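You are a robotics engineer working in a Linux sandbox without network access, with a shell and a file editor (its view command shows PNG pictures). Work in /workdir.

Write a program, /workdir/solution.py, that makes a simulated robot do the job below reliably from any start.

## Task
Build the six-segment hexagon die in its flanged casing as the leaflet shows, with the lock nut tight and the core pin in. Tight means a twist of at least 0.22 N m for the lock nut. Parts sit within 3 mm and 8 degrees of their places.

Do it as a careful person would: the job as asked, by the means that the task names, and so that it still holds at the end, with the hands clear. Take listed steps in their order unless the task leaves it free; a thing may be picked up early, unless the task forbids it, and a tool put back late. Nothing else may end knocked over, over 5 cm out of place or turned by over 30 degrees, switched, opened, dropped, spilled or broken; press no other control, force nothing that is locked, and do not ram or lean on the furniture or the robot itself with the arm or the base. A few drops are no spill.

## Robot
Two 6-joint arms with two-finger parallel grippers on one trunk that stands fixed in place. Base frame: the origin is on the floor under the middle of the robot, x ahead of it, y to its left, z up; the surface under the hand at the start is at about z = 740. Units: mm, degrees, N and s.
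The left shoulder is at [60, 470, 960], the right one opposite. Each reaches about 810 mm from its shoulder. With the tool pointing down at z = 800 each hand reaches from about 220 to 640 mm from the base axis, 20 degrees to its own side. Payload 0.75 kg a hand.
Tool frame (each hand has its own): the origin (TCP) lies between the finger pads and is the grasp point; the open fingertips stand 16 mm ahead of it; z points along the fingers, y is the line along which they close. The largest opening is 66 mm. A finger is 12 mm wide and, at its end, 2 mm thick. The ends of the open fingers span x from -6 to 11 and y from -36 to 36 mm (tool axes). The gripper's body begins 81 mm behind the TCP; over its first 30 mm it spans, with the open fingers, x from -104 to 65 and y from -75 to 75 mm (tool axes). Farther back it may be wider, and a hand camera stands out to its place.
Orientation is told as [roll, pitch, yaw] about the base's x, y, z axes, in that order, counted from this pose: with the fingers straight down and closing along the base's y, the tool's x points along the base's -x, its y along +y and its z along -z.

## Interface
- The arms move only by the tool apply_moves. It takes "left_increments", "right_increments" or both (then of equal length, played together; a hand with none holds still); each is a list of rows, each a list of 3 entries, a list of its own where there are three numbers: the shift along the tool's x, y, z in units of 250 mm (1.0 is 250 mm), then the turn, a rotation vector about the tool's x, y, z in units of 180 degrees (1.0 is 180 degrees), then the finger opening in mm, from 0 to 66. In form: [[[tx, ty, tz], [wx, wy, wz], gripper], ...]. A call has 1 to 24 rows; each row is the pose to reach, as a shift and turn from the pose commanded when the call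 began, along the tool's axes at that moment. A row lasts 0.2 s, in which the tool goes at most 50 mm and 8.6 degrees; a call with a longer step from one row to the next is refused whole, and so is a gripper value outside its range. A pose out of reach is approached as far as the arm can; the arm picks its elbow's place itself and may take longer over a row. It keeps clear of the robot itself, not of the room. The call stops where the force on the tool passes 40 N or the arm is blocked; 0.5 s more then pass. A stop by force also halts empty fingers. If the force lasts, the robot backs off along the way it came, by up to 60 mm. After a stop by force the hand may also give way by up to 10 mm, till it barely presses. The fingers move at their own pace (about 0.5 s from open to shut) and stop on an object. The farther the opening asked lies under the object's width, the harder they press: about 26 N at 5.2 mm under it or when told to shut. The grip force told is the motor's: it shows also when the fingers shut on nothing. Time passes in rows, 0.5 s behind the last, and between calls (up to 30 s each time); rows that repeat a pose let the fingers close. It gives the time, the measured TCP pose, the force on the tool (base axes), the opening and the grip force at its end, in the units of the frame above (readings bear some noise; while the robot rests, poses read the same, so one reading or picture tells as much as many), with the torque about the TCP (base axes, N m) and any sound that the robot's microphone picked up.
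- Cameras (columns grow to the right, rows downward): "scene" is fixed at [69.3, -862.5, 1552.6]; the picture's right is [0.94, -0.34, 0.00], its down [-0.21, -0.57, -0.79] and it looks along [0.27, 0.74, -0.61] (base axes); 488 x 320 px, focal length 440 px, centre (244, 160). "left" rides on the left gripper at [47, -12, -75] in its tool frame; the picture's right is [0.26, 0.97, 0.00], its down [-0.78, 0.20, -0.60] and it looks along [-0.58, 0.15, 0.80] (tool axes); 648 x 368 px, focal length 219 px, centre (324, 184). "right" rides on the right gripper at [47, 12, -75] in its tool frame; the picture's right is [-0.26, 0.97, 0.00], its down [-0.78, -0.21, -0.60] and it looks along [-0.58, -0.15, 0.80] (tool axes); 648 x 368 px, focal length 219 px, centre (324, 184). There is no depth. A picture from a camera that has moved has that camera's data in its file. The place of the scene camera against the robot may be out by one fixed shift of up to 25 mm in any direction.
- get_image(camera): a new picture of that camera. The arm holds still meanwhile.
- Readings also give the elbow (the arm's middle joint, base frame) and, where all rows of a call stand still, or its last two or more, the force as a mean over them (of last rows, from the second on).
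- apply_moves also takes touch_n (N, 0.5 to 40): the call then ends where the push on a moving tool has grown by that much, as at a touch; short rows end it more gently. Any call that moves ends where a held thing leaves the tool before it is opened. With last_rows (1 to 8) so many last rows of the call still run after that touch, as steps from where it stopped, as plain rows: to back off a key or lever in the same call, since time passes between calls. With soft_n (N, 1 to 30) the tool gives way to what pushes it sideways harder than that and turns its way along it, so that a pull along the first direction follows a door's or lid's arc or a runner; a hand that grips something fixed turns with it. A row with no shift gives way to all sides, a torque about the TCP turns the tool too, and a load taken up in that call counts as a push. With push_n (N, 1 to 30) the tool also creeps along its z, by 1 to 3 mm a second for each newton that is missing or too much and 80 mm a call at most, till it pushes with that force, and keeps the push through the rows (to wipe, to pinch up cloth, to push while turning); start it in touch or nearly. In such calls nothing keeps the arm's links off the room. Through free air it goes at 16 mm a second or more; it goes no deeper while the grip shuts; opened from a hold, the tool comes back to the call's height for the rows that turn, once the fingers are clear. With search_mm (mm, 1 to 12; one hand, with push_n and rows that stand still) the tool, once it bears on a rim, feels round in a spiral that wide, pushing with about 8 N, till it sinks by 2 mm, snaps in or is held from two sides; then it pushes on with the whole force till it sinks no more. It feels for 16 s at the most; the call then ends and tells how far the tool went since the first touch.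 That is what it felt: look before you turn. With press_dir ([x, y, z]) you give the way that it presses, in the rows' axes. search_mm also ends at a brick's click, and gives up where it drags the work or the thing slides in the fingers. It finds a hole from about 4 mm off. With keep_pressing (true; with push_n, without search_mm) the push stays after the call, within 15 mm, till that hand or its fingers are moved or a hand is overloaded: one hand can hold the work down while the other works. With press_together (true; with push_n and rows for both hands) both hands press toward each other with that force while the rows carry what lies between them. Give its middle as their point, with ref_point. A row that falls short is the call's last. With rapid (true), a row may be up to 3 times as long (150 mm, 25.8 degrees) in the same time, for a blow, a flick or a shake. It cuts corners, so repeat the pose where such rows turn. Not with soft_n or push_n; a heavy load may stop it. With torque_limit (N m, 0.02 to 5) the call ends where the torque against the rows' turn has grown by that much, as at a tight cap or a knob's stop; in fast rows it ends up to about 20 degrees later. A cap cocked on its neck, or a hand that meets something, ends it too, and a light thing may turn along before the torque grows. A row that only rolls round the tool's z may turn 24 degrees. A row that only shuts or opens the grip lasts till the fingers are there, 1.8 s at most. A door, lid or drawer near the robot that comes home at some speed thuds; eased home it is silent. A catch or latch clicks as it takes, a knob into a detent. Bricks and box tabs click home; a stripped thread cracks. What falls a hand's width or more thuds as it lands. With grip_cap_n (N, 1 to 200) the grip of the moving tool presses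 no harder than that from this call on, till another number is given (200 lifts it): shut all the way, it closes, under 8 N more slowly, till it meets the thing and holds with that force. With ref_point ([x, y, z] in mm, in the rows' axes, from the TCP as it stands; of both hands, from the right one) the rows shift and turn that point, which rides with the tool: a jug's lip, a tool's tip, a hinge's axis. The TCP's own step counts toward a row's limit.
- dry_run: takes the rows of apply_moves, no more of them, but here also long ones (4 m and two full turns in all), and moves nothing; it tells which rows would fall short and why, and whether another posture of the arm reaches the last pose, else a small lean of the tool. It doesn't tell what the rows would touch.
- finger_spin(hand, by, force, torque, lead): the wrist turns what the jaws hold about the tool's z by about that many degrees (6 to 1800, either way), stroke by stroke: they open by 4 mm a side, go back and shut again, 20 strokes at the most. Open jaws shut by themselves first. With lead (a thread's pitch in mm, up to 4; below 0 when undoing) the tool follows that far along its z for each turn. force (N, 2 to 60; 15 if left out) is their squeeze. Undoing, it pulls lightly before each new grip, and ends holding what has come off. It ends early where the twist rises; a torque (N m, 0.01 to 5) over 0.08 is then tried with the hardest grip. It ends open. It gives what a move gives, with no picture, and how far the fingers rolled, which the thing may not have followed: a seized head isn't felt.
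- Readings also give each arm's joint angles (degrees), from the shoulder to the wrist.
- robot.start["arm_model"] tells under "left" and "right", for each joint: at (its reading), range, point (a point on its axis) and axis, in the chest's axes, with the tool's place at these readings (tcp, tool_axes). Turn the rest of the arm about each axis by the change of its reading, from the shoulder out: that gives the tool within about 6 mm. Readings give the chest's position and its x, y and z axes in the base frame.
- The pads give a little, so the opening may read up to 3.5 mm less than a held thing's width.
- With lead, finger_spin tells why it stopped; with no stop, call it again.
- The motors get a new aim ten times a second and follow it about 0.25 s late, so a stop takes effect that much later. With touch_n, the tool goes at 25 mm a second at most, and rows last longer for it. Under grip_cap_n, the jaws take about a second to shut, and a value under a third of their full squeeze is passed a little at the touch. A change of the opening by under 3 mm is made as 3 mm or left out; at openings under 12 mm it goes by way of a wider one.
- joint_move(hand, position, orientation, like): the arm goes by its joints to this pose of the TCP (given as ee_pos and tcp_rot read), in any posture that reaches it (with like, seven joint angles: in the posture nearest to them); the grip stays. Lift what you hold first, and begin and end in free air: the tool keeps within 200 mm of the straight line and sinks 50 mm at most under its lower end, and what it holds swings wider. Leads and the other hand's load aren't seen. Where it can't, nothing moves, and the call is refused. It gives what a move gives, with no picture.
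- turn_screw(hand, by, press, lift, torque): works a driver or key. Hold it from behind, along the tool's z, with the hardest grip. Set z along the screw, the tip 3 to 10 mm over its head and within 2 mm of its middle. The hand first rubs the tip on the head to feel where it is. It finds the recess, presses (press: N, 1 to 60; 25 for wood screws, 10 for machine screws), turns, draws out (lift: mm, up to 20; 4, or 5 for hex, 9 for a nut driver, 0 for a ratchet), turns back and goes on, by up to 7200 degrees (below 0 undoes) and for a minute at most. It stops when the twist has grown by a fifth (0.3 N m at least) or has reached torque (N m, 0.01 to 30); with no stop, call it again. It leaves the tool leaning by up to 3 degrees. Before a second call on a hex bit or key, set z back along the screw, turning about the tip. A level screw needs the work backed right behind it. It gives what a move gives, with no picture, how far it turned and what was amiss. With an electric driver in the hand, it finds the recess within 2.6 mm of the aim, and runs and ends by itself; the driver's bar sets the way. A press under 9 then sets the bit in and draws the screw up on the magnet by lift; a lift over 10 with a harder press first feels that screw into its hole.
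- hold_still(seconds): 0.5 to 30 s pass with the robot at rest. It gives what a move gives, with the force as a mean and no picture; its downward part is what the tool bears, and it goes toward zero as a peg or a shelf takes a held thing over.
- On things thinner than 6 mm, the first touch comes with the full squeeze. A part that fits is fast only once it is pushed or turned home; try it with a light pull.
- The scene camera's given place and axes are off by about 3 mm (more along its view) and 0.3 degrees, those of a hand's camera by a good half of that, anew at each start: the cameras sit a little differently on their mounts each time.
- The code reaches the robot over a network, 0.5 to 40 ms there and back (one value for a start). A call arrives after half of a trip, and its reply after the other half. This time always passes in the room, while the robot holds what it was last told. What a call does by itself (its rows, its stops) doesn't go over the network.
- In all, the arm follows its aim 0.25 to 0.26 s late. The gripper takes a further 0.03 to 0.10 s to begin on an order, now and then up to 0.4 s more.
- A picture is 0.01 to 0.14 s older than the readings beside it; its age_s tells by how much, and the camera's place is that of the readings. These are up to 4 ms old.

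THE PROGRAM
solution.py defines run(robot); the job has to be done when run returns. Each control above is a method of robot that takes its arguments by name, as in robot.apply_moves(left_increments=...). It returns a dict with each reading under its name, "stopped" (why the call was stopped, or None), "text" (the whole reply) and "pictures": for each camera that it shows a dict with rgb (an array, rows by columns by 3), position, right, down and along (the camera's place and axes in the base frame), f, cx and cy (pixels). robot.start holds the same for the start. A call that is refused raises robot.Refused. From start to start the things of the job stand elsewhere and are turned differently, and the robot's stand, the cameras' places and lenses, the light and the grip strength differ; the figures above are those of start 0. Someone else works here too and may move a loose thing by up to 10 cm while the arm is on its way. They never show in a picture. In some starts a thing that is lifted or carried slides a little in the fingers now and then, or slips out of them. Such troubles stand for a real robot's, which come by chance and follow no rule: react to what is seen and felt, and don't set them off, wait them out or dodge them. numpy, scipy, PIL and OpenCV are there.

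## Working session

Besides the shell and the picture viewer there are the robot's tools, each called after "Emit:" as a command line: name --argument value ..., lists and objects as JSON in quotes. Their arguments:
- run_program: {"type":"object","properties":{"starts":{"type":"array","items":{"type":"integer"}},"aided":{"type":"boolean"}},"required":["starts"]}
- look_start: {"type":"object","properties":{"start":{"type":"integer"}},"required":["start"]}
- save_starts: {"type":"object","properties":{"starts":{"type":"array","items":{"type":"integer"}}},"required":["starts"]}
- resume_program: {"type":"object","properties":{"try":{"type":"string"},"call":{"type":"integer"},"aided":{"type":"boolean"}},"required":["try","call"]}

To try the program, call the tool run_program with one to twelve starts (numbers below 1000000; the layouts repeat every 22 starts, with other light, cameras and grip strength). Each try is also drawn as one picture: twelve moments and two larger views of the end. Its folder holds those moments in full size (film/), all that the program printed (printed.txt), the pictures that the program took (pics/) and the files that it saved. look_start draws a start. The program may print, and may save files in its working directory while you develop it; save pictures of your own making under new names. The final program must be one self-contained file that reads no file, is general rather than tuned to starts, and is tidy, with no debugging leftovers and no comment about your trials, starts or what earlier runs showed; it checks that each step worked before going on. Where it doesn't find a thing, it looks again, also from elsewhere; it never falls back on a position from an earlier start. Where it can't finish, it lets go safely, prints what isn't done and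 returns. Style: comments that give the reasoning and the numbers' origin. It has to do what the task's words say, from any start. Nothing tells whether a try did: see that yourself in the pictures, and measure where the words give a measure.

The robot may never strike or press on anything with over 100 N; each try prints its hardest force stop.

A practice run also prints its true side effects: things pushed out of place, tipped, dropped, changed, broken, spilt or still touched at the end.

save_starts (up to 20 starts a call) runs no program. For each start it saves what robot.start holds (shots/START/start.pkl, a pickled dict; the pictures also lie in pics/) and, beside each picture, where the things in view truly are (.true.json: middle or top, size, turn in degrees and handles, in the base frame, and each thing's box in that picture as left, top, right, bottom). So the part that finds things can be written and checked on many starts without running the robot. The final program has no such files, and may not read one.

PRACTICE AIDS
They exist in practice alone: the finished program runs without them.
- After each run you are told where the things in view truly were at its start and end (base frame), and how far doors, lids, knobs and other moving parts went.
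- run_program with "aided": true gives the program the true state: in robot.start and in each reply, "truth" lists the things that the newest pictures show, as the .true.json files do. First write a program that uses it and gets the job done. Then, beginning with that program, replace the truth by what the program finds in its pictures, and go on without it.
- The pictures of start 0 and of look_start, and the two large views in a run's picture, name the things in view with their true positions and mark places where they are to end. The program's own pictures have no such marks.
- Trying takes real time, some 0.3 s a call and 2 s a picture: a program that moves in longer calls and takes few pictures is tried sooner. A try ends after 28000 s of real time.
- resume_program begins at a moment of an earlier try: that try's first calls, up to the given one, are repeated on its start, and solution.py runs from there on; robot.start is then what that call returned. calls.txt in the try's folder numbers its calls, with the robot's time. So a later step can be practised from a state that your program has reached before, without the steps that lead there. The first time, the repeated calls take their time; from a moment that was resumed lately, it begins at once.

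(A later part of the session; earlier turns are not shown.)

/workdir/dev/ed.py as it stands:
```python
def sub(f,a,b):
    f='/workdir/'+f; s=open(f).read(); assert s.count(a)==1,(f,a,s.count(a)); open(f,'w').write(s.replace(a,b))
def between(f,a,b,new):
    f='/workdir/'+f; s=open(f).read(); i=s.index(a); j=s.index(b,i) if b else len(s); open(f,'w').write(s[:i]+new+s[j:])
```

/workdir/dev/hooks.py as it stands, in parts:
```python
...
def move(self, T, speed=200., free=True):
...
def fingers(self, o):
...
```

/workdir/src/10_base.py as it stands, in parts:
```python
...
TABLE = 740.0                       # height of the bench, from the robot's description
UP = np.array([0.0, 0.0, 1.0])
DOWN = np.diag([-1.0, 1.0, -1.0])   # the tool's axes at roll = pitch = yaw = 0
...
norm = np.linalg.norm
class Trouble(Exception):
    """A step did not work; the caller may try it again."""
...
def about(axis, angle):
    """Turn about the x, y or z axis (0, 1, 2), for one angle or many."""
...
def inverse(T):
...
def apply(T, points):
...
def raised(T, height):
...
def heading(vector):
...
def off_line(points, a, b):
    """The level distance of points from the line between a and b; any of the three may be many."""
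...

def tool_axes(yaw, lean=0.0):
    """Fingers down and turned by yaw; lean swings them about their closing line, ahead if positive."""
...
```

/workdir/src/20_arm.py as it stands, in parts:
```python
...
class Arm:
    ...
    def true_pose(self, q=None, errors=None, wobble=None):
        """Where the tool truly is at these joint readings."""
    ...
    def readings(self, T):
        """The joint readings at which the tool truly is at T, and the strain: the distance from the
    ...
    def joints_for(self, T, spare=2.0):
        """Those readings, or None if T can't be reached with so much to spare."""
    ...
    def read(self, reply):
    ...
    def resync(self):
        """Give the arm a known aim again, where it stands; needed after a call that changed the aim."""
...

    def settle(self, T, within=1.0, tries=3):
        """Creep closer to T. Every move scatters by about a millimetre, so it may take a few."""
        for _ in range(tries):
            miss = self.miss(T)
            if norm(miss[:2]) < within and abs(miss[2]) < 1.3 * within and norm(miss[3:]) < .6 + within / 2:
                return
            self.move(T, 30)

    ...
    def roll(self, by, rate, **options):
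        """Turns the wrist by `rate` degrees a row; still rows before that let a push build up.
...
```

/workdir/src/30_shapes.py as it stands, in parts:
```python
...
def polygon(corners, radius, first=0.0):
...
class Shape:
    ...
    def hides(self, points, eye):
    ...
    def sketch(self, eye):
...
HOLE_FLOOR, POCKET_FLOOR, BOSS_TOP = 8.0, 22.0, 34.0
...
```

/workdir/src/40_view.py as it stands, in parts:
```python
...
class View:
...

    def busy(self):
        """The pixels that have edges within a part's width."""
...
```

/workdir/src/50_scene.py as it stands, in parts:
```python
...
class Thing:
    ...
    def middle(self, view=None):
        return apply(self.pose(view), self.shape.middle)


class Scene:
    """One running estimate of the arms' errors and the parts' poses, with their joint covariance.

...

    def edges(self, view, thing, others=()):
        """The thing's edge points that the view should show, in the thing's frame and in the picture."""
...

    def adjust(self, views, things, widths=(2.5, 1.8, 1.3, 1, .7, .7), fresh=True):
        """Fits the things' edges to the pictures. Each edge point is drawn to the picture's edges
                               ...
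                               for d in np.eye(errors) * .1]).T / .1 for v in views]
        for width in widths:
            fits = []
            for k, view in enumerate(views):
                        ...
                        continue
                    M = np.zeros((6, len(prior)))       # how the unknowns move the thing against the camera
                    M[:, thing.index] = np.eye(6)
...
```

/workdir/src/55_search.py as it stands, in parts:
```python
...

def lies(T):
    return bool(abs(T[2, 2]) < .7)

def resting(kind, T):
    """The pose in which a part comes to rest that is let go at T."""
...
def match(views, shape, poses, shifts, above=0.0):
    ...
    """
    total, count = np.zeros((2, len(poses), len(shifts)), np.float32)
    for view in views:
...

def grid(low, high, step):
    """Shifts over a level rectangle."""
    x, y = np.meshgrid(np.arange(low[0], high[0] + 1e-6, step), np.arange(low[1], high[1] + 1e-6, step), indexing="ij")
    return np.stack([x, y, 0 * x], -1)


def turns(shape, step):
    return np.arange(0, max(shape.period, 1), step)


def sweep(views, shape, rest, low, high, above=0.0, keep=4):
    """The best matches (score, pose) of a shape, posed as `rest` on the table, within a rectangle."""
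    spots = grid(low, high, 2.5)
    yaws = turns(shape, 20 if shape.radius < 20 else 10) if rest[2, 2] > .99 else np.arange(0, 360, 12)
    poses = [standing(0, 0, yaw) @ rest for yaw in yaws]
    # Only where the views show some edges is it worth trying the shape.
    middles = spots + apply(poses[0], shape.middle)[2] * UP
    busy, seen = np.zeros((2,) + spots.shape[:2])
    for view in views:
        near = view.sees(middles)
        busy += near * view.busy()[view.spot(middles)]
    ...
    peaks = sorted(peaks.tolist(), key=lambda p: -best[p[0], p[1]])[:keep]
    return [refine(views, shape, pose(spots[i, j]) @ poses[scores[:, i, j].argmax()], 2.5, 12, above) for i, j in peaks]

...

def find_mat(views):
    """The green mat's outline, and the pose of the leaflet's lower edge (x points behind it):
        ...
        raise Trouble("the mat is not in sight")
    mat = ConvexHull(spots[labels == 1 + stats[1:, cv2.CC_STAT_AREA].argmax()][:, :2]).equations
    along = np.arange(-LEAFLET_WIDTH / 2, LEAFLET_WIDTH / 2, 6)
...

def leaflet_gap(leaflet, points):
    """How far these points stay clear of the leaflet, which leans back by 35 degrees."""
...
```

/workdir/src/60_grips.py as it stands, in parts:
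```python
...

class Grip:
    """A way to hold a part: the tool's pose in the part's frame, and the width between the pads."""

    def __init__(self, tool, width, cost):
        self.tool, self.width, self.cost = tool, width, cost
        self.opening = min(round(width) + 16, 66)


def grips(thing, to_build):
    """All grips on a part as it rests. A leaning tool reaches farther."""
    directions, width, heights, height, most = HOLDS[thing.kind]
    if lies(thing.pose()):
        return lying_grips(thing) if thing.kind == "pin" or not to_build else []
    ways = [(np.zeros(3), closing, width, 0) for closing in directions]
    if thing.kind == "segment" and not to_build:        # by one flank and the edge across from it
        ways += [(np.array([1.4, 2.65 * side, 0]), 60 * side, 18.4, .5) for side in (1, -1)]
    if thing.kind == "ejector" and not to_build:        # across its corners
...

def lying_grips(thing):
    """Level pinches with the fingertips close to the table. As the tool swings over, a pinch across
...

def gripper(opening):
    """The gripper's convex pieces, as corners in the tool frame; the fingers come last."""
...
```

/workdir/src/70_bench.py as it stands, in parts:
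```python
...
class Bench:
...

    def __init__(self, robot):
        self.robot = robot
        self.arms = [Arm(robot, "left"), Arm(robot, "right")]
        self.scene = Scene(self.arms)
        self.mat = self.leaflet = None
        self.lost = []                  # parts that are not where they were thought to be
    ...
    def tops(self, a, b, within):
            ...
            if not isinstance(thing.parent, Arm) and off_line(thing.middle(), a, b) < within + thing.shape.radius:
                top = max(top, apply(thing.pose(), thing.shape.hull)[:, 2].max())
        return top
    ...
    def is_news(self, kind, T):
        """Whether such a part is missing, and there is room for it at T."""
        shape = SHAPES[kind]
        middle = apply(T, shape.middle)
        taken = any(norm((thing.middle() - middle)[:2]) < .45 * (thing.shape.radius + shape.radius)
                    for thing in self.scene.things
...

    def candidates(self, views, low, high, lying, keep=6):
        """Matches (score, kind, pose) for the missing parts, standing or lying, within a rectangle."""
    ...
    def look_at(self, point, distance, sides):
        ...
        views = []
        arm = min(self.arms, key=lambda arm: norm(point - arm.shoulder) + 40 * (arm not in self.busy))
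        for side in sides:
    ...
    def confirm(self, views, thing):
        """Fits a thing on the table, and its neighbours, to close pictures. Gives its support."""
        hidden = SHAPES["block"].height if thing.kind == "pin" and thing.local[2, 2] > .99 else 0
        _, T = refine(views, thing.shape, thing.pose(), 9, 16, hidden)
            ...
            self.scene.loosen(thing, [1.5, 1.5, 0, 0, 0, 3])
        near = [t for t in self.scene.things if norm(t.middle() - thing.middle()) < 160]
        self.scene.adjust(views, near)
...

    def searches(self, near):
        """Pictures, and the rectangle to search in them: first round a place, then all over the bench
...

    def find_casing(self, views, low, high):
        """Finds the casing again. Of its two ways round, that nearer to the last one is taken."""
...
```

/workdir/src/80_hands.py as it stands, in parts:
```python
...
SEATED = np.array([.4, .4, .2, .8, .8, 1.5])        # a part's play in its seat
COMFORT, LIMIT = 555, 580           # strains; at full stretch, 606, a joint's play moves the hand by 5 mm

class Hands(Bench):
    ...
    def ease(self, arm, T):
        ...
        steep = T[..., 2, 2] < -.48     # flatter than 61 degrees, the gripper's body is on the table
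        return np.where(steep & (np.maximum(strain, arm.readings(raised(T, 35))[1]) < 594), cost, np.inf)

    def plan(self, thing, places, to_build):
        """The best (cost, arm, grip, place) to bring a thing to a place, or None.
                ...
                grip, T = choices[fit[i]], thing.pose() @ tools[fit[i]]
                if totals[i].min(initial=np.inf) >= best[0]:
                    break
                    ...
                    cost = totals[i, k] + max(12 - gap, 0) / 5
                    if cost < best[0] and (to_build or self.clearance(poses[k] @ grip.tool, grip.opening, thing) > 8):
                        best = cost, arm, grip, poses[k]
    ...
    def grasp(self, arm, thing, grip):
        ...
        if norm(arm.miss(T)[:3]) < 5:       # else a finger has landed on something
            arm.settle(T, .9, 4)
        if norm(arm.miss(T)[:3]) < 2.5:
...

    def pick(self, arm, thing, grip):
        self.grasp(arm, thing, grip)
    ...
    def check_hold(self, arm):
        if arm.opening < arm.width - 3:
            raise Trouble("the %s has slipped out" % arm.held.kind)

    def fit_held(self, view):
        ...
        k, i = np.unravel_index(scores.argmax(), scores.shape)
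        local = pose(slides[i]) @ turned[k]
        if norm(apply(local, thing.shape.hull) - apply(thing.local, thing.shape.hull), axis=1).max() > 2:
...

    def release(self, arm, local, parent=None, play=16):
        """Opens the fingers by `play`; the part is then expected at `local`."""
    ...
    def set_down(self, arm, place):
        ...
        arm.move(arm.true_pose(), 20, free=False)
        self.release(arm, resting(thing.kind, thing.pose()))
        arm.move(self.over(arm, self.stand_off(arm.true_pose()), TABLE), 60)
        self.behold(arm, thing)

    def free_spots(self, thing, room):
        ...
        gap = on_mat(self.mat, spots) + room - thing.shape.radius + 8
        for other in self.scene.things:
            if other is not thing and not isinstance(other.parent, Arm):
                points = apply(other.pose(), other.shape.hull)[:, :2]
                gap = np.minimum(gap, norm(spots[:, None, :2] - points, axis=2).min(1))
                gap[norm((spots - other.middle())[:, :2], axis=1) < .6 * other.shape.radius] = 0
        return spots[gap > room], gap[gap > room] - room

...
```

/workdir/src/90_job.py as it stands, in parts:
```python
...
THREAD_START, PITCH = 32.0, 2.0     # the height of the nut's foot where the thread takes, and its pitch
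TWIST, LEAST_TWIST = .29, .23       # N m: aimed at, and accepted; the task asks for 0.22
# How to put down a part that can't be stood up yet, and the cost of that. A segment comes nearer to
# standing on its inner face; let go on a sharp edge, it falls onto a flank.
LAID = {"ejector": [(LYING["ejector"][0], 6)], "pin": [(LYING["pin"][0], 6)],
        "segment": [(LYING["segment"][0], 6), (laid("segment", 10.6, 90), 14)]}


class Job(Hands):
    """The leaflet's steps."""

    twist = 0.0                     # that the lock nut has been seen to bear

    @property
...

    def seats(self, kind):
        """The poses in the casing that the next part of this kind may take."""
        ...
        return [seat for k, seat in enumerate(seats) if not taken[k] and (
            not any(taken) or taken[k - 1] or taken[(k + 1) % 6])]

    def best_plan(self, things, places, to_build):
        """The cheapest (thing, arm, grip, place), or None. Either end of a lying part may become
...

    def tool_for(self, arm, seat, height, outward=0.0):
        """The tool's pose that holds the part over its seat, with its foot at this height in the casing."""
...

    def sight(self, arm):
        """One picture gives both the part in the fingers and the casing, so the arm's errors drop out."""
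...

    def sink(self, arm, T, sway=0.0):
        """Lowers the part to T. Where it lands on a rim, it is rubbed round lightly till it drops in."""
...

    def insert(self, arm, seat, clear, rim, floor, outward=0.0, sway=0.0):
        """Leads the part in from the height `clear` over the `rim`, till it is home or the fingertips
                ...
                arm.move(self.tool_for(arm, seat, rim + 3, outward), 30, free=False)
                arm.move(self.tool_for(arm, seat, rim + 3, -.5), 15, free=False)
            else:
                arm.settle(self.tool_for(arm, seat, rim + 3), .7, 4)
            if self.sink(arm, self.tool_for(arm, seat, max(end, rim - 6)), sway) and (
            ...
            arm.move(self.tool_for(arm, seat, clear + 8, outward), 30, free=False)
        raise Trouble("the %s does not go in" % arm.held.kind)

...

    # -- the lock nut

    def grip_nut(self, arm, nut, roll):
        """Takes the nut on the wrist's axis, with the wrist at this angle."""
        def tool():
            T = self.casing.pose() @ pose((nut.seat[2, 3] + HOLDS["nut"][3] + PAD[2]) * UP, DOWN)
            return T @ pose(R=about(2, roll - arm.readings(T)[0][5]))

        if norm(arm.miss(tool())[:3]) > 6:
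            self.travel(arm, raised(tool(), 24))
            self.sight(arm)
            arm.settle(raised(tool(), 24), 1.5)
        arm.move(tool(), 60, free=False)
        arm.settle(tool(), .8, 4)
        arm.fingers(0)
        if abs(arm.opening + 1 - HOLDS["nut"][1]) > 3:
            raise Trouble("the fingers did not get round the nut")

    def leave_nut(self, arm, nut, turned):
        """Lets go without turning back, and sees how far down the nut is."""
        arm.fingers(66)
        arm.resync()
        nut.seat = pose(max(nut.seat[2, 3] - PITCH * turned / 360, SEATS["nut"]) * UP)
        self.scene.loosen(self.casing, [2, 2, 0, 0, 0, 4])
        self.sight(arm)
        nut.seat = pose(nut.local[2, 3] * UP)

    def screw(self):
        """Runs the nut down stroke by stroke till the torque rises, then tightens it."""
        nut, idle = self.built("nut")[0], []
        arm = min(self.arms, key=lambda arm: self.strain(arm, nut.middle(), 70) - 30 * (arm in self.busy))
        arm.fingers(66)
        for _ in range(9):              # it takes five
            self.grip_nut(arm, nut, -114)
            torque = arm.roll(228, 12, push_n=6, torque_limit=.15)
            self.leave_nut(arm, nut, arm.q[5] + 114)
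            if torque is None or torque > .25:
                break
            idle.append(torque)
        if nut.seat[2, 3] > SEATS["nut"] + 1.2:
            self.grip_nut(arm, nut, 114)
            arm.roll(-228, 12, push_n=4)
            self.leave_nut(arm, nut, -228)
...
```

```bash
cd /workdir && sed -i 's/on_mat(/inside(/g' src/*.py dev/an1[1-5].py && cat > /tmp/e.py <<'EOF'
exec(open('/workdir/dev/ed.py').read())
# ---- view
sub('src/40_view.py','''    def busy(self):''','''    def tally(self, points, tangents, shifts):
        """For edge points moved by each shift: the sum of the marks they meet, and how many are in sight."""
        T = inverse(self.T)
        points, moves = apply(T, points), (shifts @ T[:3, :3].T).astype(np.float32)[:, None]
        normals = self.project_edges(points + moves.mean(0), tangents @ T[:3, :3].T)[1]
        ways = np.rint(heading(normals) / 22.5).astype(int) % 8
        rows, columns = self.at(self.pixels(points.astype(np.float32) + moves))
        return np.array([self.edge_marks()[ways, rows, columns].sum(1, dtype=np.float32),
                         (self.covered[rows, columns] == 0).sum(1)])

    def busy(self):''')
# ---- search
between('src/55_search.py','    total, count = np.zeros((2, len(poses)','def grid(','''    tallies = np.zeros((2, len(poses), len(shifts)))
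    centre = shifts.mean(0)
    middle = apply(poses[0], shape.middle) + centre
    probes = middle + np.r_[shifts[::7] - centre, np.eye(3) * shape.radius, -np.eye(3) * shape.radius]
    for view in views:
        distance = norm(middle - view.T[:3, 3])
        for k, T in enumerate(poses if distance < 480 and view.sees(probes, 600).any() else []):
            points, tangents = shape.sketch(apply(inverse(T), view.T[:3, 3] - centre))
            points = apply(T, points)
            high = points[:, 2] > TABLE + above - 1
            tallies[:, k] += min(1, (300 / distance) ** 2) * view.tally(points[high], tangents[high] @ T[:3, :3].T, shifts)
    return tallies[0] / (tallies[1] + 25)


''')
between('src/55_search.py','def grid(','def turns(','')
between('src/55_search.py','def lies(T)','def resting(','')
sub('src/10_base.py','def tool_axes(','''def grid(low, high, step):
    """Shifts over a level rectangle."""
    x, y = np.meshgrid(np.arange(low[0], high[0] + 1e-6, step), np.arange(low[1], high[1] + 1e-6, step), indexing="ij")
    return np.stack([x, y, 0 * x], -1)


def outline_of(points):
    return ConvexHull(points[:, :2]).equations


def inside(outline, points):
    """How far inside a convex outline these points lie, seen from above."""
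    return -(points[..., :2] @ outline[:, :2].T + outline[:, 2]).max(-1)


def lies(T):
    return bool(abs(T[2, 2]) < .7)


def tool_axes(''')
between('src/55_search.py','def inside(mat, points):','def leaflet_gap(','')
sub('src/55_search.py',"ConvexHull(spots[labels == 1 + stats[1:, cv2.CC_STAT_AREA].argmax()][:, :2]).equations","outline_of(spots[labels == 1 + stats[1:, cv2.CC_STAT_AREA].argmax()])")
between('src/55_search.py','    return [refine(views, shape, pose(spots','def find_mat(','''    return [refine(views, shape, pose(spots[i, j]) @ poses[scores[:, i, j].argmax()], above) for i, j in peaks]


def refine(views, shape, T, above):
    """The best match (score, pose) between the steps of a sweep."""
    shifts = grid((-2.4, -2.4), (2.4, 2.4), .8).reshape(-1, 3)
    yaws = np.arange(-12, 13, 4) if shape.period or lies(T) else [0]
    poses = [pose(T[:3, 3], about(2, yaw) @ T[:3, :3]) for yaw in yaws]
    scores = match(views, shape, poses, shifts, above)
    k, i = np.unravel_index(scores.argmax(), scores.shape)
    return scores[k, i], pose(shifts[i]) @ poses[k]


''')
# ---- scene
sub('src/50_scene.py','''        return apply(self.pose(view), self.shape.middle)
''','''        return apply(self.pose(view), self.shape.middle)

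    def corners(self):
        return apply(self.pose(), self.shape.hull)
''')
between('src/50_scene.py','    def edges(self, view, thing','    def adjust(','''    def revise(self, thing, local, spread, fresh_spread, frame=None):
        """A search has put the thing at `local`. Close to the old estimate, that one is kept and loosened."""
        if norm(apply(local, thing.shape.hull) - apply(thing.local, thing.shape.hull), axis=1).max() > 2.2:
            self.put(thing, local, thing.parent, fresh_spread, frame)
        else:
            self.loosen(thing, spread, frame)

    def family(self, thing):
        return [other for other in self.things if thing in (other, other.parent)]

    def in_sight(self, view, thing):
        """The thing's edge points and tangents that the view should show, in the thing's frame."""
        T = inverse(view.T) @ thing.pose(view)
        middle = apply(T, thing.shape.middle)
        if not 20 < middle[2] < 450 or isinstance(thing.parent, Arm) and thing.parent is not view.arm:
            return np.zeros((2, 0, 3))
        points, tangents = thing.shape.edges(inverse(T)[:3, 3])
        seen = apply(T, points)
        i = np.flatnonzero((seen[:, 2] > 20) & (view.covered[view.at(view.pixels(seen))] == 0))
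        for other in self.things:
            back = inverse(other.pose(view)) @ view.T
            if other is not thing and len(i):
                there = apply(inverse(back), other.shape.middle)
                if norm(there - middle * (there @ middle) / (middle @ middle)) < other.shape.radius + thing.shape.radius:
                    i = i[~other.shape.hides(apply(back, seen[i]), back[:3, 3])]
        return points[i], tangents[i]

    @staticmethod
    def project(view, thing, points, tangents):
        T = inverse(view.T) @ thing.pose(view)
        return view.project_edges(apply(T, points), tangents @ T[:3, :3].T)

    def support(self, views, thing):
        """The share of the edges of a thing, and of the parts in it, that the pictures bear out. Each picture
        counts with the direction in which that share is least, so that a line on the bench passes for no part."""
        found, total, ways = 0, 20, polygon(12, 1)[:6].T
        for view in views:
            edges = [self.project(view, part, *self.in_sight(view, part)) for part in self.family(thing)]
            pixels, normals, length = map(np.concatenate, zip(*edges))
            if len(pixels):
                offsets, strengths = view.crossings(pixels, normals, 2)
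                shown, weights = (strengths * (np.abs(offsets) < 1.1)).max(1), length * (normals @ ways).T ** 2
                found += length.sum() * (weights @ shown / (weights.sum(1) + 1e-9)).min()
                total += length.sum()
        return found / total

    def realign(self, views, thing, spread, turn=16):
        """A thing on the table may have been shifted. Tries its edges, and those of the parts in it,
        at all places within 11 mm; small shifts are the likelier."""
        shifts, centre = grid((-11.2, -11.2), (11.2, 11.2), .8).reshape(-1, 3), pose(thing.middle())
        yaws = np.arange(-turn, turn + 1, 2 if thing.shape.radius > 30 else 4)
        yaws = yaws if thing.shape.period or lies(thing.local) else np.zeros(1)
        moves = [centre @ pose(R=about(2, yaw)) @ inverse(centre) for yaw in yaws]
        tallies = np.zeros((2, len(yaws), len(shifts)))
        for view in views:
            edges = [(part.pose(), *self.in_sight(view, part)) for part in self.family(thing)]
            points = np.concatenate([apply(T, points) for T, points, _ in edges])
            tangents = np.concatenate([tangents @ T[:3, :3].T for T, _, tangents in edges])
            some = slice(None, None, len(points) // 200 + 1)
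            for k, T in enumerate(moves if len(points) else []):
                tallies[:, k] += view.tally(apply(T, points[some]), tangents[some] @ T[:3, :3].T, shifts)
        scores = tallies[0] / (tallies[1] + 25) - .004 * norm(shifts, axis=1) - .001 * np.abs(yaws)[:, None]
        k, i = np.unravel_index(scores.argmax(), scores.shape)
        self.revise(thing, pose(shifts[i]) @ moves[k] @ thing.local, spread, ON_TABLE)

''')
between('src/50_scene.py','        for width in widths:\n            fits = []','                    M = np.zeros((6','''        edges = [[(thing, *self.in_sight(view, thing)) for thing in things] for view in views]
        for width in widths:
            fits = []
            for k, view in enumerate(views):
                for thing, points, tangents in edges[k]:
                    if len(points) < 8:
                        continue
                    T = inverse(view.T) @ thing.pose(view)
                    pixels, normals, length = self.project(view, thing, points, tangents)
''')
# ---- bench
between('src/70_bench.py','        shape = SHAPES[kind]\n        middle = apply(T, shape.middle)\n        taken','    def candidates(','''        find = Thing(kind, T)
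        points = np.r_[find.corners(), [find.middle()]]
        in_block = kind == "pin" and not lies(T)
        for thing in self.scene.things:
            if thing.parent is None and not (in_block and thing.kind == "block") and (
                    inside(outline_of(thing.corners()), points).max() > 3 or inside(outline_of(points), thing.middle()) > 0):
                return False
        known = any(kind == other and norm(find.middle() - place) < 8 for other, place in self.mirages)
        return kind in self.missing() and not known and leaflet_gap(self.leaflet, T[None, :3, 3])[0] > 5

''')
between('src/70_bench.py','        hidden = SHAPES["block"].height if thing.kind == "pin" and thing.local','        near = [t for t','''        self.scene.realign(views, thing, [1.5, 1.5, 0, 0, 0, 3])
''')
sub('src/70_bench.py',"top = max(top, apply(thing.pose(), thing.shape.hull)[:, 2].max())","top = max(top, thing.corners()[:, 2].max())")
sub('src/70_bench.py',"+ 40 * (arm not in self.busy))","+ 40 * (arm not in self.busy) + 150 * bool(arm.held))")
between('src/70_bench.py','    def searches(self, near):','    def find_casing(','''    def search(self, kind, views, low, high):
        """Whether a part that has been moved, dropped or overlooked turns up in these pictures."""
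        self.mirages = []
        if kind == "casing" and kind not in self.missing():
            return self.find_casing(views, low, high)
        self.scene.adjust(views, self.scene.things)
        self.take_stock(views, np.maximum(low, BENCH[0]), np.minimum(high, BENCH[1]))
        return kind not in self.missing()

''')
# ---- arm
between('src/20_arm.py','        for _ in range(tries):\n            miss','            self.move(T, 30)','''        for k in range(tries):
            miss, enough = self.miss(T), within * (1 + k / 5)
            if norm(miss[:2]) < enough and abs(miss[2]) < 1.3 * enough and norm(miss[3:]) < .6 + enough / 2:
                return
''')
# ---- grips
between('src/60_grips.py','class Grip:','    ways = [(np.zeros(3), closing, width, 0)','''class Grip:
    """A way to hold a part: the tool's pose in the part's frame, the width between the pads, and
    the openings before and in the grip."""

    def __init__(self, tool, width, cost, room=16, shut=0):
        self.tool, self.width, self.cost = tool, width, cost
        self.opening, self.shut = min(round(width) + room, 66), shut


def grips(thing, purpose):
    """All grips to "build" with, "carry" or "slide" a part as it rests. A leaning tool reaches farther."""
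    directions, width, heights, height, most = HOLDS[thing.kind]
    to_build = purpose == "build"
    if lies(thing.pose()):
        return lying_grips(thing, purpose == "slide") if thing.kind == "pin" or not to_build else []
''')
between('src/60_grips.py','def lying_grips(','def gripper(','''def lying_grips(thing, to_slide):
    """Level pinches with the fingertips close to the table. As the tool swings over, a pinch across
    the part stands it up, and one on its two ends rolls it. A segment squirts out of the first kind
    unless it lies on its inner face, with its widest edges on top; half shut, it will do for sliding."""
    T, shape, ways, found = thing.pose(), thing.shape, [], []
    axis = heading(T[:3, 2])
    across = thing.corners() @ about(2, axis)[:, 1]
    if thing.kind != "segment" or T[2, 0] > .9:
        ways.append((apply(T, (shape.height - 8) * UP), axis + 90, np.ptp(across), 0))
    elif to_slide:
        aside = (across.max() + across.min()) / 2 - thing.middle() @ about(2, axis)[:, 1]
        ways.append((thing.middle() + aside * about(2, axis)[:, 1], axis + 90, np.ptp(across) - 1, np.ptp(across) - 5))
    if thing.kind != "pin":
        ways.append((thing.middle(), axis, shape.height, 0))
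    for point, closing, width, shut in ways:
        for flip in (0, 180):
            for lean in range(-55, 56, 5):
                tool = pinch(point, closing + flip, lean)
                tool = raised(tool, TABLE + 1.3 - apply(tool, FEELER)[:, 2].min())
                found.append(Grip(inverse(T) @ tool, width, abs(lean) / 60, 12, shut))
    return found


''')
# ---- hands
sub('src/80_hands.py','COMFORT, LIMIT = 555, 580           # strains; at full stretch, 606, a joint\'s play moves the hand by 5 mm',
 '# Strains: comfortable, the most for building, and the most for taking a part. Towards full stretch, 606,\n# the joints\' play moves the hand by 5 mm.\nCOMFORT, LIMIT, STRETCH = 555, 566, 594')
sub('src/80_hands.py','< 594), cost','< STRETCH), cost')
between('src/80_hands.py','    def plan(self','                if totals[i].min(','''    def plan(self, thing, places, purpose):
        """The best (cost, arm, grip, place) to bring a thing to a place, or None.
        `places` gives, for each arm that may do it, poses and their costs."""
        choices, best = grips(thing, purpose), (np.inf,)
        tools = np.array([grip.tool for grip in choices]).reshape(-1, 4, 4)
        for arm, (poses, costs) in places.items():
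            take = self.ease(arm, thing.pose() @ tools) + [grip.cost + .3 * (arm not in self.busy) for grip in choices]
            fit = np.flatnonzero(take < np.inf)
            totals = take[fit, None] + self.ease(arm, poses @ tools[fit, None]) + costs
            for i in np.argsort(totals.min(1, initial=np.inf))[:150]:
                grip, T = choices[fit[i]], thing.pose() @ tools[fit[i]]
''')
sub('src/80_hands.py','(to_build or self.clearance(poses[k]','(purpose == "build" or self.clearance(poses[k]')
between('src/80_hands.py','            arm.settle(T, .9, 4)','    def pick(','''            arm.settle(T, .9, 5)
        there = norm(arm.miss(T)[:3]) < 3.5
        if there:
            arm.fingers(grip.shut)
        if not there or abs(arm.opening + 1.5 - grip.width) > 3:     # the pads give by 1.5 mm
            if lies(thing.pose()) or arm.opening < 3:       # it may lie on another face than it seemed to
                self.forget(thing)
            arm.fingers(grip.opening)
            arm.move(self.stand_off(T), 60, free=False)
            raise Trouble("the fingers did not get round the " + thing.kind)

    def slide(self, arm, thing, grip, place):
        """Takes a thing along the table to a place."""
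        self.grasp(arm, thing, grip)
        T = arm.true_pose()
        local = inverse(T) @ thing.local
        try:
            arm.move(pose((place - thing.local)[:3, 3] + UP * (2 if thing.kind == "casing" else .5)) @ T, 30, free=False)
            arm.move(arm.true_pose(), 20, free=False)
        finally:
            self.scene.put(thing, resting(thing.kind, arm.true_pose() @ local))
            arm.fingers(grip.opening)
        self.withdraw(arm, thing)

    def withdraw(self, arm, thing):
        arm.move(self.over(arm, self.stand_off(arm.true_pose()), TABLE), 60, free=False)
        self.behold(arm, thing)

''')
sub('src/80_hands.py','''        arm.move(self.over(arm, self.stand_off(arm.true_pose()), TABLE), 60)
        self.behold(arm, thing)
''','''        self.withdraw(arm, thing)
''')
sub('src/80_hands.py','''        if arm.opening < arm.width - 3:
            raise''','''        if arm.held and arm.opening < arm.width - 3:
            raise''')
between('src/80_hands.py','        local = pose(slides[i]) @ turned[k]','    def release(','''        self.scene.revise(thing, pose(slides[i]) @ turned[k], SLIDING, IN_HAND, pose(PAD))

''')
sub('src/80_hands.py',"points = apply(other.pose(), other.shape.hull)[:, :2]","points = other.corners()[:, :2]")
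sub('src/80_hands.py',"gap[norm((spots - other.middle())[:, :2], axis=1) < .6 * other.shape.radius] = 0","gap[inside(outline_of(points), spots) > -room] = 0") if False else None
EOF
python3 /tmp/e.py && grep -n "self.edges\|\.edges(" src/*.py dev/hooks.py | cut -c1-150
```

```text
src/30_shapes.py:79:            points, tangents = self.edges(self.middle + 250 * np.array(key) / norm(key))
src/50_scene.py:89:        points, tangents = thing.shape.edges(inverse(T)[:3, 3])
```

```bash
cd /workdir && cat > /tmp/e.py <<'EOF'
exec(open('/workdir/dev/ed.py').read())
between('src/80_hands.py','        for other in self.scene.things:\n            if other is not thing and not isinstance(other.parent, Arm):','        return spots[gap > room]','''        for other in self.scene.things:
            if other is not thing and other.parent is None:
                gap = np.minimum(gap, -inside(outline_of(other.corners()), spots))
''')
between('src/90_job.py','LAID = {','class Job','''LAID = {"ejector": [(LYING["ejector"][0], 6)],
        "segment": [(LYING["segment"][0], 6), (laid("segment", 10.6, 90), 14)],
        "pin": [(laid("pin", height, roll, tilt), cost) for roll in (0, 180)
                for height, tilt, cost in ((4.9, 86.8, 6), (20, 60, 30))]}


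''')
between('src/90_job.py','    def best_plan(','    def tool_for(','''    def builders(self):
        """The arms that reach the casing well enough to build in it."""
        strains = [self.strain(arm, self.casing.middle(), 70) for arm in self.arms]
        return [arm for arm, strain in zip(self.arms, strains) if strain <= max(LIMIT, min(strains))]

    def best_plan(self, things, places, purpose):
        """The cheapest (thing, arm, grip, place), or None. Either end of a lying part may become
        its top, and any side of the standing pin its front."""
        plans = []
        for thing in things:
            T = thing.local
            if thing.kind == "pin":
                alike = [T @ pose(R=about(2, yaw)) for yaw in range(10, 180, 10) if not lies(T)]
            else:
                alike = [T @ pose(thing.shape.height * UP, about(0, 180))] * lies(T)
            for thing.local in [T] + alike:
                plan = self.plan(thing, places, purpose)
                plans += [(plan[0], thing, thing.local, plan[1:])] if plan else []
            thing.local = T
        if plans:
            _, thing, T, plan = min(plans, key=lambda plan: plan[0])
            if T is not thing.local:
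                self.scene.put(thing, T)
            return (thing, *plan)

    # -- making ready

    def good_spots(self, arm, thing, lying, allowed):
        """A few (spot, cost) to put a part. It should be well inside the mat, with room round it, where
        a builder can take it upright. Lying, it needs room for a leaning gripper, and reach from all sides."""
        spots, gaps = self.free_spots(thing, thing.shape.radius + 14)
        strain = np.min([self.strain(builder, spots) for builder in self.builders()], axis=0)
        own, way = self.strain(arm, spots), norm((spots - thing.middle())[:, :2], axis=1)
        cost = np.maximum(strain - COMFORT + 10, 0) / 12 + 8 * (strain > STRETCH - 14) + np.maximum(own - COMFORT, 0) / 40
        cost += np.maximum(25 - gaps, 0) / 15 + np.maximum(70 - inside(self.mat, spots), 0) / 30 + way / 300
        cost += lying * (np.maximum(own - 470, 0) / 40 + np.maximum(60 - gaps, 0) / 20)
        usable, best = allowed(spots) & ((way > 25) | (thing.parent is arm)), []
        for spot, cost in sorted(zip(spots[usable], cost[usable]), key=lambda pair: pair[1]):
            if len(best) < 10 and all(norm(spot - other) > 20 for other, _ in best):
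                best.append((spot, cost))
        return best

    def stations(self, arm, thing, allowed=lambda spots: True):
        """Poses to put a part down in, and their costs."""
        rests = [(np.eye(4), 0)] * (thing.kind != "pin")
        if lies(thing.pose()) or thing.parent or thing.kind == "pin":
            rests += LAID.get(thing.kind, [])
        places = [(raised(standing(*spot[:2], yaw) @ rest, 3 * lies(rest)), cost + extra) for rest, extra in rests
                  for spot, cost in self.good_spots(arm, thing, lies(rest), allowed) for yaw in range(0, 360, 20)]
        return np.reshape([T for T, _ in places], (-1, 4, 4)), np.array([cost for _, cost in places])

    def carry(self, thing, allowed):
        """Takes a part to a better place or posture, if there is a way."""
        plan = self.best_plan([thing], {arm: self.stations(arm, thing, allowed) for arm in self.arms}, "carry")
        if plan:
            _, arm, grip, place = plan
            self.pick(arm, thing, grip)
            self.set_down(arm, place)
        return bool(plan)

    def drag(self, thing, allowed):
        """Slides a lying part out of a corner to where there is room to turn it, if there is a way."""
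        here = thing.middle() * [1, 1, 0] + TABLE * UP
        rims = np.concatenate([apply(t.local, t.shape.points[::6]) for t in self.scene.things if t.parent is None and t is not thing])
        needed = np.minimum(norm((rims - here)[:, :2], axis=1) - 3, thing.shape.radius + 10)

        def open_way(spots):
            return allowed(spots) & (norm(spots - here, axis=1) < 130) & (off_line(rims, here, spots[:, None]) > needed).all(1)

        places = {}
        for arm in self.arms:
            spots = self.good_spots(arm, thing, True, open_way)
            places[arm] = np.reshape([pose(spot - here) @ thing.local for spot, _ in spots], (-1, 4, 4)), [c for _, c in spots]
        plan = self.plan(thing, places, "slide")
        if plan:
            self.slide(plan[1], thing, *plan[2:])
        return bool(plan)

    def shift(self, things, allowed=lambda spots: True):
        """Moves the first of these parts that can be moved. If none can, a neighbour makes room."""
        near = [t for t in self.scene.things if t.kind in SEATS and t.parent is None and t not in things
                and norm(t.middle() - things[0].middle()) < 110]
        near.sort(key=lambda t: norm(t.middle() - things[0].middle()) + 100 * (t.kind == "pin"))
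        for thing in things + near:
            if self.carry(thing, allowed) or lies(thing.local) and self.drag(thing, allowed):
                return
        raise Trouble("no way to take hold of the " + things[0].kind)

    def place_casing(self):
        """Step 1: the casing has to stand where an upright hand reaches it. It is too heavy to lift,
        so it is slid there, once the parts in its way have been moved."""
        casing, here = self.casing, self.casing.local[:3, 3]
        spots = grid(here[:2] - 160, here[:2] + 160, 10).reshape(-1, 3) + TABLE * UP
        strain = np.min([self.strain(arm, spots, 70) for arm in self.arms], axis=0)
        others = [t for t in self.scene.things if t.parent is None and t is not casing]
        in_way = np.array([off_line(apply(t.local, t.shape.points[::8])[:, None], here, spots).min(0) < LANE
                           for t in others]).reshape(len(others), len(spots))
        cost = np.array([100 if t.kind in ("block", "pin") else 2 for t in others]) @ in_way
        cost = cost + norm(spots - here, axis=1) / 60 + np.maximum(strain - COMFORT + 15, 0) / 8
        best = (cost + 100 * ((strain > LIMIT - 8) | (inside(self.mat, spots) < 50))).argmin()
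        blockers = [t for t, way in zip(others, in_way[:, best]) if way and t.kind in SEATS]
        if blockers:
            return self.shift(blockers, lambda free: off_line(free, here, spots[best]) > LANE + blockers[0].shape.radius + 12)
        place = pose(spots[best] - here) @ casing.local
        plan = self.plan(casing, dict.fromkeys(self.arms, (place[None], np.zeros(1))), "slide")
        if plan is None:
            raise Trouble("no way to take hold of the casing")
        self.slide(plan[1], casing, *plan[2:])

    # -- building

''')
between('src/90_job.py','    def sight(self, arm):','    def sink(','''    def sight(self, arm, turn=8):
        """One picture gives both the part in the fingers and the casing, so the arm's errors drop out."""
        view, casing = self.look(arm), self.casing
        if arm.held:
            self.fit_held(view)
        for thing in self.scene.things:
            if thing.parent is casing:
                self.scene.put(thing, thing.seat, casing, SEATED + [0, 0, .8 * (thing.kind == "nut"), 0, 0, 0])
        self.scene.realign([view], casing, [.7, .7, 0, 0, 0, 1], turn)
        self.scene.adjust([view], [t for t in self.scene.things if norm(t.middle() - casing.middle()) < 130])
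        if self.scene.support([view], casing) < THERE:
            self.forget(casing)
            raise Trouble("the casing is not where it was")
        return view

''')
between('src/90_job.py','        raise Trouble("the %s does not go in"','    # -- the lock nut','''        arm.held.seat = None
        raise Trouble("the %s does not go in" % arm.held.kind)

    def let_go(self, arm, play):
        self.release(arm, arm.held.seat, self.casing, play)
        arm.move(raised(arm.true_pose(), 22), 40, free=False)

    def over_seat(self, arm, seat, height):
        """The upright tool, as it would hold a segment in this seat, with the fingertips at this height."""
        T = self.casing.pose() @ seat
        tools = [pinch(apply(T, (height - POCKET_FLOOR) * UP), heading(T[:3, 0]) + flip, 0, FEELER[:2].mean(0)) for flip in (0, 180)]
        return min(tools, key=lambda T: abs(arm.readings(T)[0][5] - arm.q[5]) + 999 * (arm.joints_for(T) is None))

    def feel(self, arm, seat):
        """Presses on a segment's seat with the shut fingers, and tells how far what is in it stands proud.
        A segment that is wedged drops home when it is rubbed."""
        def tool(height):
            return self.over_seat(arm, seat @ pose([1, 0, 0]), DIE_TOP + height)

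        if norm(arm.miss(tool(20))[:3]) > 15:
            self.travel(arm, tool(25))
            self.sight(arm)
        arm.fingers(0)
        arm.move(tool(10), 40, free=False)
        arm.settle(tool(10), 1.5, 2)
        for _ in range(3):
            arm.move(tool(-5), 20, free=False)
            proud = -arm.miss(tool(0))[2]
            if proud < 1.8:
                break
            self.sink(arm, tool(0), 6)
        arm.move(tool(20), 40, free=False)
        return proud

    def check_segment(self, arm, thing):
        """A segment that stays wedged is drawn out again, to be put in anew."""
        proud = self.feel(arm, thing.seat)
        if proud < -2.7:
            self.forget(thing)
            raise Trouble("the segment is not in its seat")
        if proud > 4:
            T = self.over_seat(arm, thing.seat, DIE_TOP + max(proud - 7, .5))
            self.scene.put(thing, raised(thing.seat, proud), self.casing, SEATED)
            arm.fingers(22)
            arm.move(T, 20, free=False)
            arm.fingers(0)
            self.attach(arm, thing, Grip(inverse(thing.pose()) @ T, 12, 0))
            arm.width = HOLDS["segment"][1] - 1.3
            arm.move(raised(T, 36 - proud), 20, free=False)
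            raise Trouble("the segment was wedged")

    def shows_in_seat(self, arm, thing, least):
        arm.fingers(max(arm.grip, 45))
        return self.scene.support([self.sight(arm)], thing) > least

    def build(self, kind):
        """Takes up a part of this kind to build it in, or else brings one to where that can be done from."""
        seats = np.array([self.casing.pose() @ seat for seat in self.seats(kind)])
        things = sorted(self.loose(kind), key=lambda t: (not lies(t.local), norm(t.middle() - self.casing.middle())))
        plan = self.best_plan(things, dict.fromkeys(self.builders(), (seats, np.zeros(len(seats)))), "build")
        if plan is None:
            return self.shift(things)
        thing, arm, grip, place = plan
        seat = inverse(self.casing.pose()) @ place
        self.pick(arm, thing, grip)
        thing.seat = raised(seat, (THREAD_START - SEATS["nut"]) * (kind == "nut"))
        self.build_in(arm, thing)

    def build_in(self, arm, thing):
        *heights, play = WAY_IN[thing.kind]
        self.insert(arm, thing.seat, *heights)
        self.let_go(arm, play)
        if thing.kind == "segment":
            self.check_segment(arm, thing)
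        elif not self.shows_in_seat(arm, thing, THERE):
            self.forget(thing)
            raise Trouble("the %s is not in its seat" % thing.kind)

    def fell_in(self, kind, near):
        """Whether a part that was lost over the casing has dropped into its place."""
        if kind != self.to_do()[0] or norm((near - self.casing.middle())[:2]) > 45:
            return False
        arm, seats = self.builders()[0], self.seats(kind, anywhere=True)
        seats.sort(key=lambda seat: norm(apply(self.casing.pose(), seat[:3, 3]) - near))
        for seat in seats[:3 if kind == "segment" else 1]:
            if kind == "segment" and self.feel(arm, seat) < -2.7:
                continue
            thing = self.scene.add(Thing(kind, seat, self.casing))
            thing.seat = raised(seat, (THREAD_START - SEATS["nut"]) * (kind == "nut"))
            if kind == "segment":
                self.check_segment(arm, thing)
                return True
            self.travel(arm, pose(self.casing.local[:3, 3] + 105 * UP, tool_axes(0)))
            if self.shows_in_seat(arm, thing, SURE):
                return True
            self.scene.things.remove(thing)
        return False

''')
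sub('src/90_job.py','def insert(self, arm, seat, clear, rim, floor, outward=0.0, sway=0.0):','def insert(self, arm, seat, clear, rim, floor, outward, sway):')
sub('src/90_job.py','''                arm.move(self.tool_for(arm, seat, rim + 3, -.5), 15, free=False)
''','''                arm.move(self.tool_for(arm, seat, rim + 3, -.5), 15, free=False)
                arm.settle(self.tool_for(arm, seat, rim + 3, -.5), 1.6, 2, free=False)
''')
sub('src/20_arm.py','def settle(self, T, within=1.0, tries=3):','def settle(self, T, within=1.0, tries=3, free=True):')
sub('src/20_arm.py','            self.move(T, 30)','            self.move(T, 30, free)')
sub('src/90_job.py','    def seats(self, kind):','    def seats(self, kind, anywhere=False):')
sub('src/90_job.py','            not any(taken) or taken[k - 1]','            anywhere or not any(taken) or taken[k - 1]')
sub('src/90_job.py','TWIST, LEAST_TWIST = .29, .23 ','TWIST, LEAST_TWIST = .31, .24 ')
sub('src/90_job.py','# How to put down a part','''# A part's way in, as heights in the casing: where its foot is clear of all, the rim it has to pass, and
# the floor for the fingertips. Then how far outward of its seat it comes down, how far it is swayed
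# if it catches, and by how much the fingers open.
WAY_IN = {
    "ejector": (BOSS_TOP - 8, POCKET_FLOOR, BOSS_TOP + 1.5, 0, 3, 8),
    "segment": (DIE_TOP, BOSS_TOP, DIE_TOP + .3, 7, 2, 5),
    "ring": (DIE_TOP, DIE_TOP, BOSS_TOP + 1.5, 0, 3, 12),
    "nut": (DIE_TOP, DIE_TOP, 0, 0, 0, 12),
    "pin": (56, 46, 56, 0, 0, 12),
}
# How to put down a part''')
between('src/90_job.py','    def grip_nut(',None,'''    def grip_nut(self, arm, nut, roll):
        """Takes the nut on the wrist's axis, with the wrist at this angle."""
        def tool():
            T = self.casing.pose() @ pose((nut.seat[2, 3] + HOLDS["nut"][3] + PAD[2]) * UP, DOWN)
            return T @ pose(R=about(2, roll - arm.readings(T)[0][5]))

        arm.fingers(66)
        if norm(arm.miss(tool())[:3]) > 6:
            self.travel(arm, raised(tool(), 24))
            self.sight(arm)
            arm.settle(raised(tool(), 24), 1.5)
        arm.move(tool(), 60, free=False)
        arm.settle(tool(), .8, 4)
        arm.fingers(0)
        if abs(arm.opening + 1 - HOLDS["nut"][1]) > 3:
            raise Trouble("the fingers did not get round the nut")

    def leave_nut(self, arm, nut, turned):
        """Lets go without turning back. The casing has gone with the hand, and may have turned."""
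        self.scene.put(self.casing, pose((arm.true_pose()[:3, 3] - nut.middle()) * [1, 1, 0]) @ self.casing.local)
        arm.fingers(66)
        arm.resync()
        nut.seat = pose(np.clip(nut.seat[2, 3] - PITCH * turned / 360, SEATS["nut"], THREAD_START) * UP)
        self.sight(arm, 40)

    def screw(self):
        """Runs the nut down stroke by stroke till the torque rises, then tightens it."""
        nut = self.built("nut")[0]
        arm = min(self.builders(), key=lambda arm: arm not in self.busy)
        for _ in range(9):              # it takes five
            self.grip_nut(arm, nut, -114)
            torque = arm.roll(228, 12, push_n=6, torque_limit=.15)
            stiff = torque is None or torque > .25
            self.idle += [torque] * (not stiff)
            self.leave_nut(arm, nut, arm.q[5] + 114)
            if stiff and nut.local[2, 3] < SEATS["nut"] + 1.5:
                return self.tighten(arm, nut)
            if stiff:                   # a cocked nut is backed off, to take the thread anew
                self.grip_nut(arm, nut, 114)
                arm.roll(-228, 12, push_n=4)
                self.leave_nut(arm, nut, -228)
        raise Trouble("the nut does not go down")

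    def tighten(self, arm, nut):
        """Only the table's friction holds the casing: 0.19 N m, and 0.011 more for each newton of push.
        But the push also eats into the pads' hold, so it is raised step by step till the twist suffices.
        No stop on torque is used here, since the wrist swings back after one and loosens the nut."""
        twists = [0, 0]
        self.grip_nut(arm, nut, -60)
        held_at = arm.true_pose()[2, 3]
        for push in (7, 8, 9, 10, 10, 11, 12):
            if held_at - arm.true_pose()[2, 3] > 5:         # the pads have slid down the nut
                self.leave_nut(arm, nut, 0)
                self.grip_nut(arm, nut, -60)
            torque = arm.roll(8 if twists[-1] > .15 else 16, 2, push_n=push)
            twists.append((torque or 0) - np.median(self.idle))
            self.twist = max(self.twist, np.mean(twists[-2:]))      # one reading is only good to 0.03
            if self.twist > TWIST:
                break
        self.leave_nut(arm, nut, 0)
        if self.twist < LEAST_TWIST:
            raise Trouble("the nut is not tight")

    # -- the whole

    def seek(self, kind, near=None):
        """Looks for a part: first round where it was, then all over the bench from ever new viewpoints."""
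        if near is not None and (self.search(kind, self.look_at(near, 190, (0, 55, -55)), near[:2] - 140, near[:2] + 140)
                                 or self.fell_in(kind, near)):
            return
        for shift in (0, 25, -15):
            if self.search(kind, self.survey(shift), *BENCH):
                return
        raise Trouble("can't find the " + kind)

    def free_hand(self, arm):
        """Puts a part that is still held on the table, in any way that the present grip allows."""
        thing = arm.held
        arm.move(self.over(arm, arm.true_pose(), self.tops(thing.middle(), thing.middle(), 30)), 40, free=False)
        self.fit_held(self.look(arm))
        places, costs = self.stations(arm, thing)
        costs = costs + self.ease(arm, places @ inverse(thing.local))
        for k in np.argsort(costs)[:np.isfinite(costs).sum()]:
            if self.clearance(places[k] @ inverse(thing.local), min(round(arm.width) + 18, 66), thing) > 8:
                return self.set_down(arm, places[k])
        raise Trouble("no place to put the %s down" % thing.kind)

    def check_hands(self):
        """After a trouble: notes a part that has left the fingers, and opens fingers that hold nothing."""
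        for arm in self.arms:
            if arm.held and arm.opening < arm.width - 3:
                self.forget(arm.held)
                arm.held = None
            if arm.grip < 10 and not arm.held:
                arm.fingers(min(arm.opening + 16, 66))
                arm.resync()
        return next((arm for arm in self.arms if arm.held), None)

    def step(self, troubles):
        """Does what comes next. Each step starts from what is known then, so any may be tried again."""
        holder, step = self.check_hands(), self.to_do()[0]
        if holder and (holder.held.seat is None or troubles > 2 or self.lost and holder.held.kind == "nut"):
            self.free_hand(holder)
        elif self.lost:
            self.seek(*self.lost.pop())
        elif holder:
            self.build_in(holder, holder.held)
        elif "casing" in self.missing():
            self.seek("casing")
        elif step == "tight nut":
            self.screw()
        elif not self.loose(step):
            self.seek(step)
        elif step != "pin" and self.strain(self.builders()[0], self.casing.middle(), 70) > LIMIT + 10 * (step != "ejector"):
            self.place_casing()
        else:
            self.build(step)

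    def leave(self):
        """Puts down what is still held, and takes the hands away."""
        for action in [self.free_hand] * 2 + [self.park] * 2:
            for arm in list(self.busy):
                try:
                    if self.check_hands() is arm or action == self.park:
                        action(arm)
                except Trouble as trouble:
                    print("Trouble:", trouble)

    def run(self):
        troubles = in_a_row = 0
        for _ in range(90):             # a job without troubles takes 12 to 22 steps
            if not self.to_do() or in_a_row > 5 or troubles > MOST_TROUBLES:
                break
            try:
                self.step(in_a_row) if self.leaflet is not None else self.get_bearings()
                in_a_row = 0
            except Trouble as trouble:
                troubles, in_a_row = troubles + 1, in_a_row + 1
                print("Trouble:", trouble)
        self.leave()
        print("Not done: " + ", ".join(self.to_do()) if self.to_do() else
              "The die is built; the nut bore %.2f N m." % self.twist)


def run(robot):
    Job(robot).run()
''')
sub('src/90_job.py','''    twist = 0.0                     # that the lock nut has been seen to bear
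''','''    def __init__(self, robot):
        super().__init__(robot)
        self.twist = 0.0                # that the lock nut has been seen to bear
        self.idle = [.07]               # torque readings while it ran freely: the wrist's own friction
''')
sub('src/90_job.py','# A part\'s way in','MOST_TROUBLES = 30\n# A part\'s way in')
sub('src/80_hands.py','''        self.release(arm, resting(thing.kind, thing.pose()))''','''        thing.seat = None
        self.release(arm, resting(thing.kind, thing.pose()))''')
EOF
python3 /tmp/e.py
```

```text
(no output)
```

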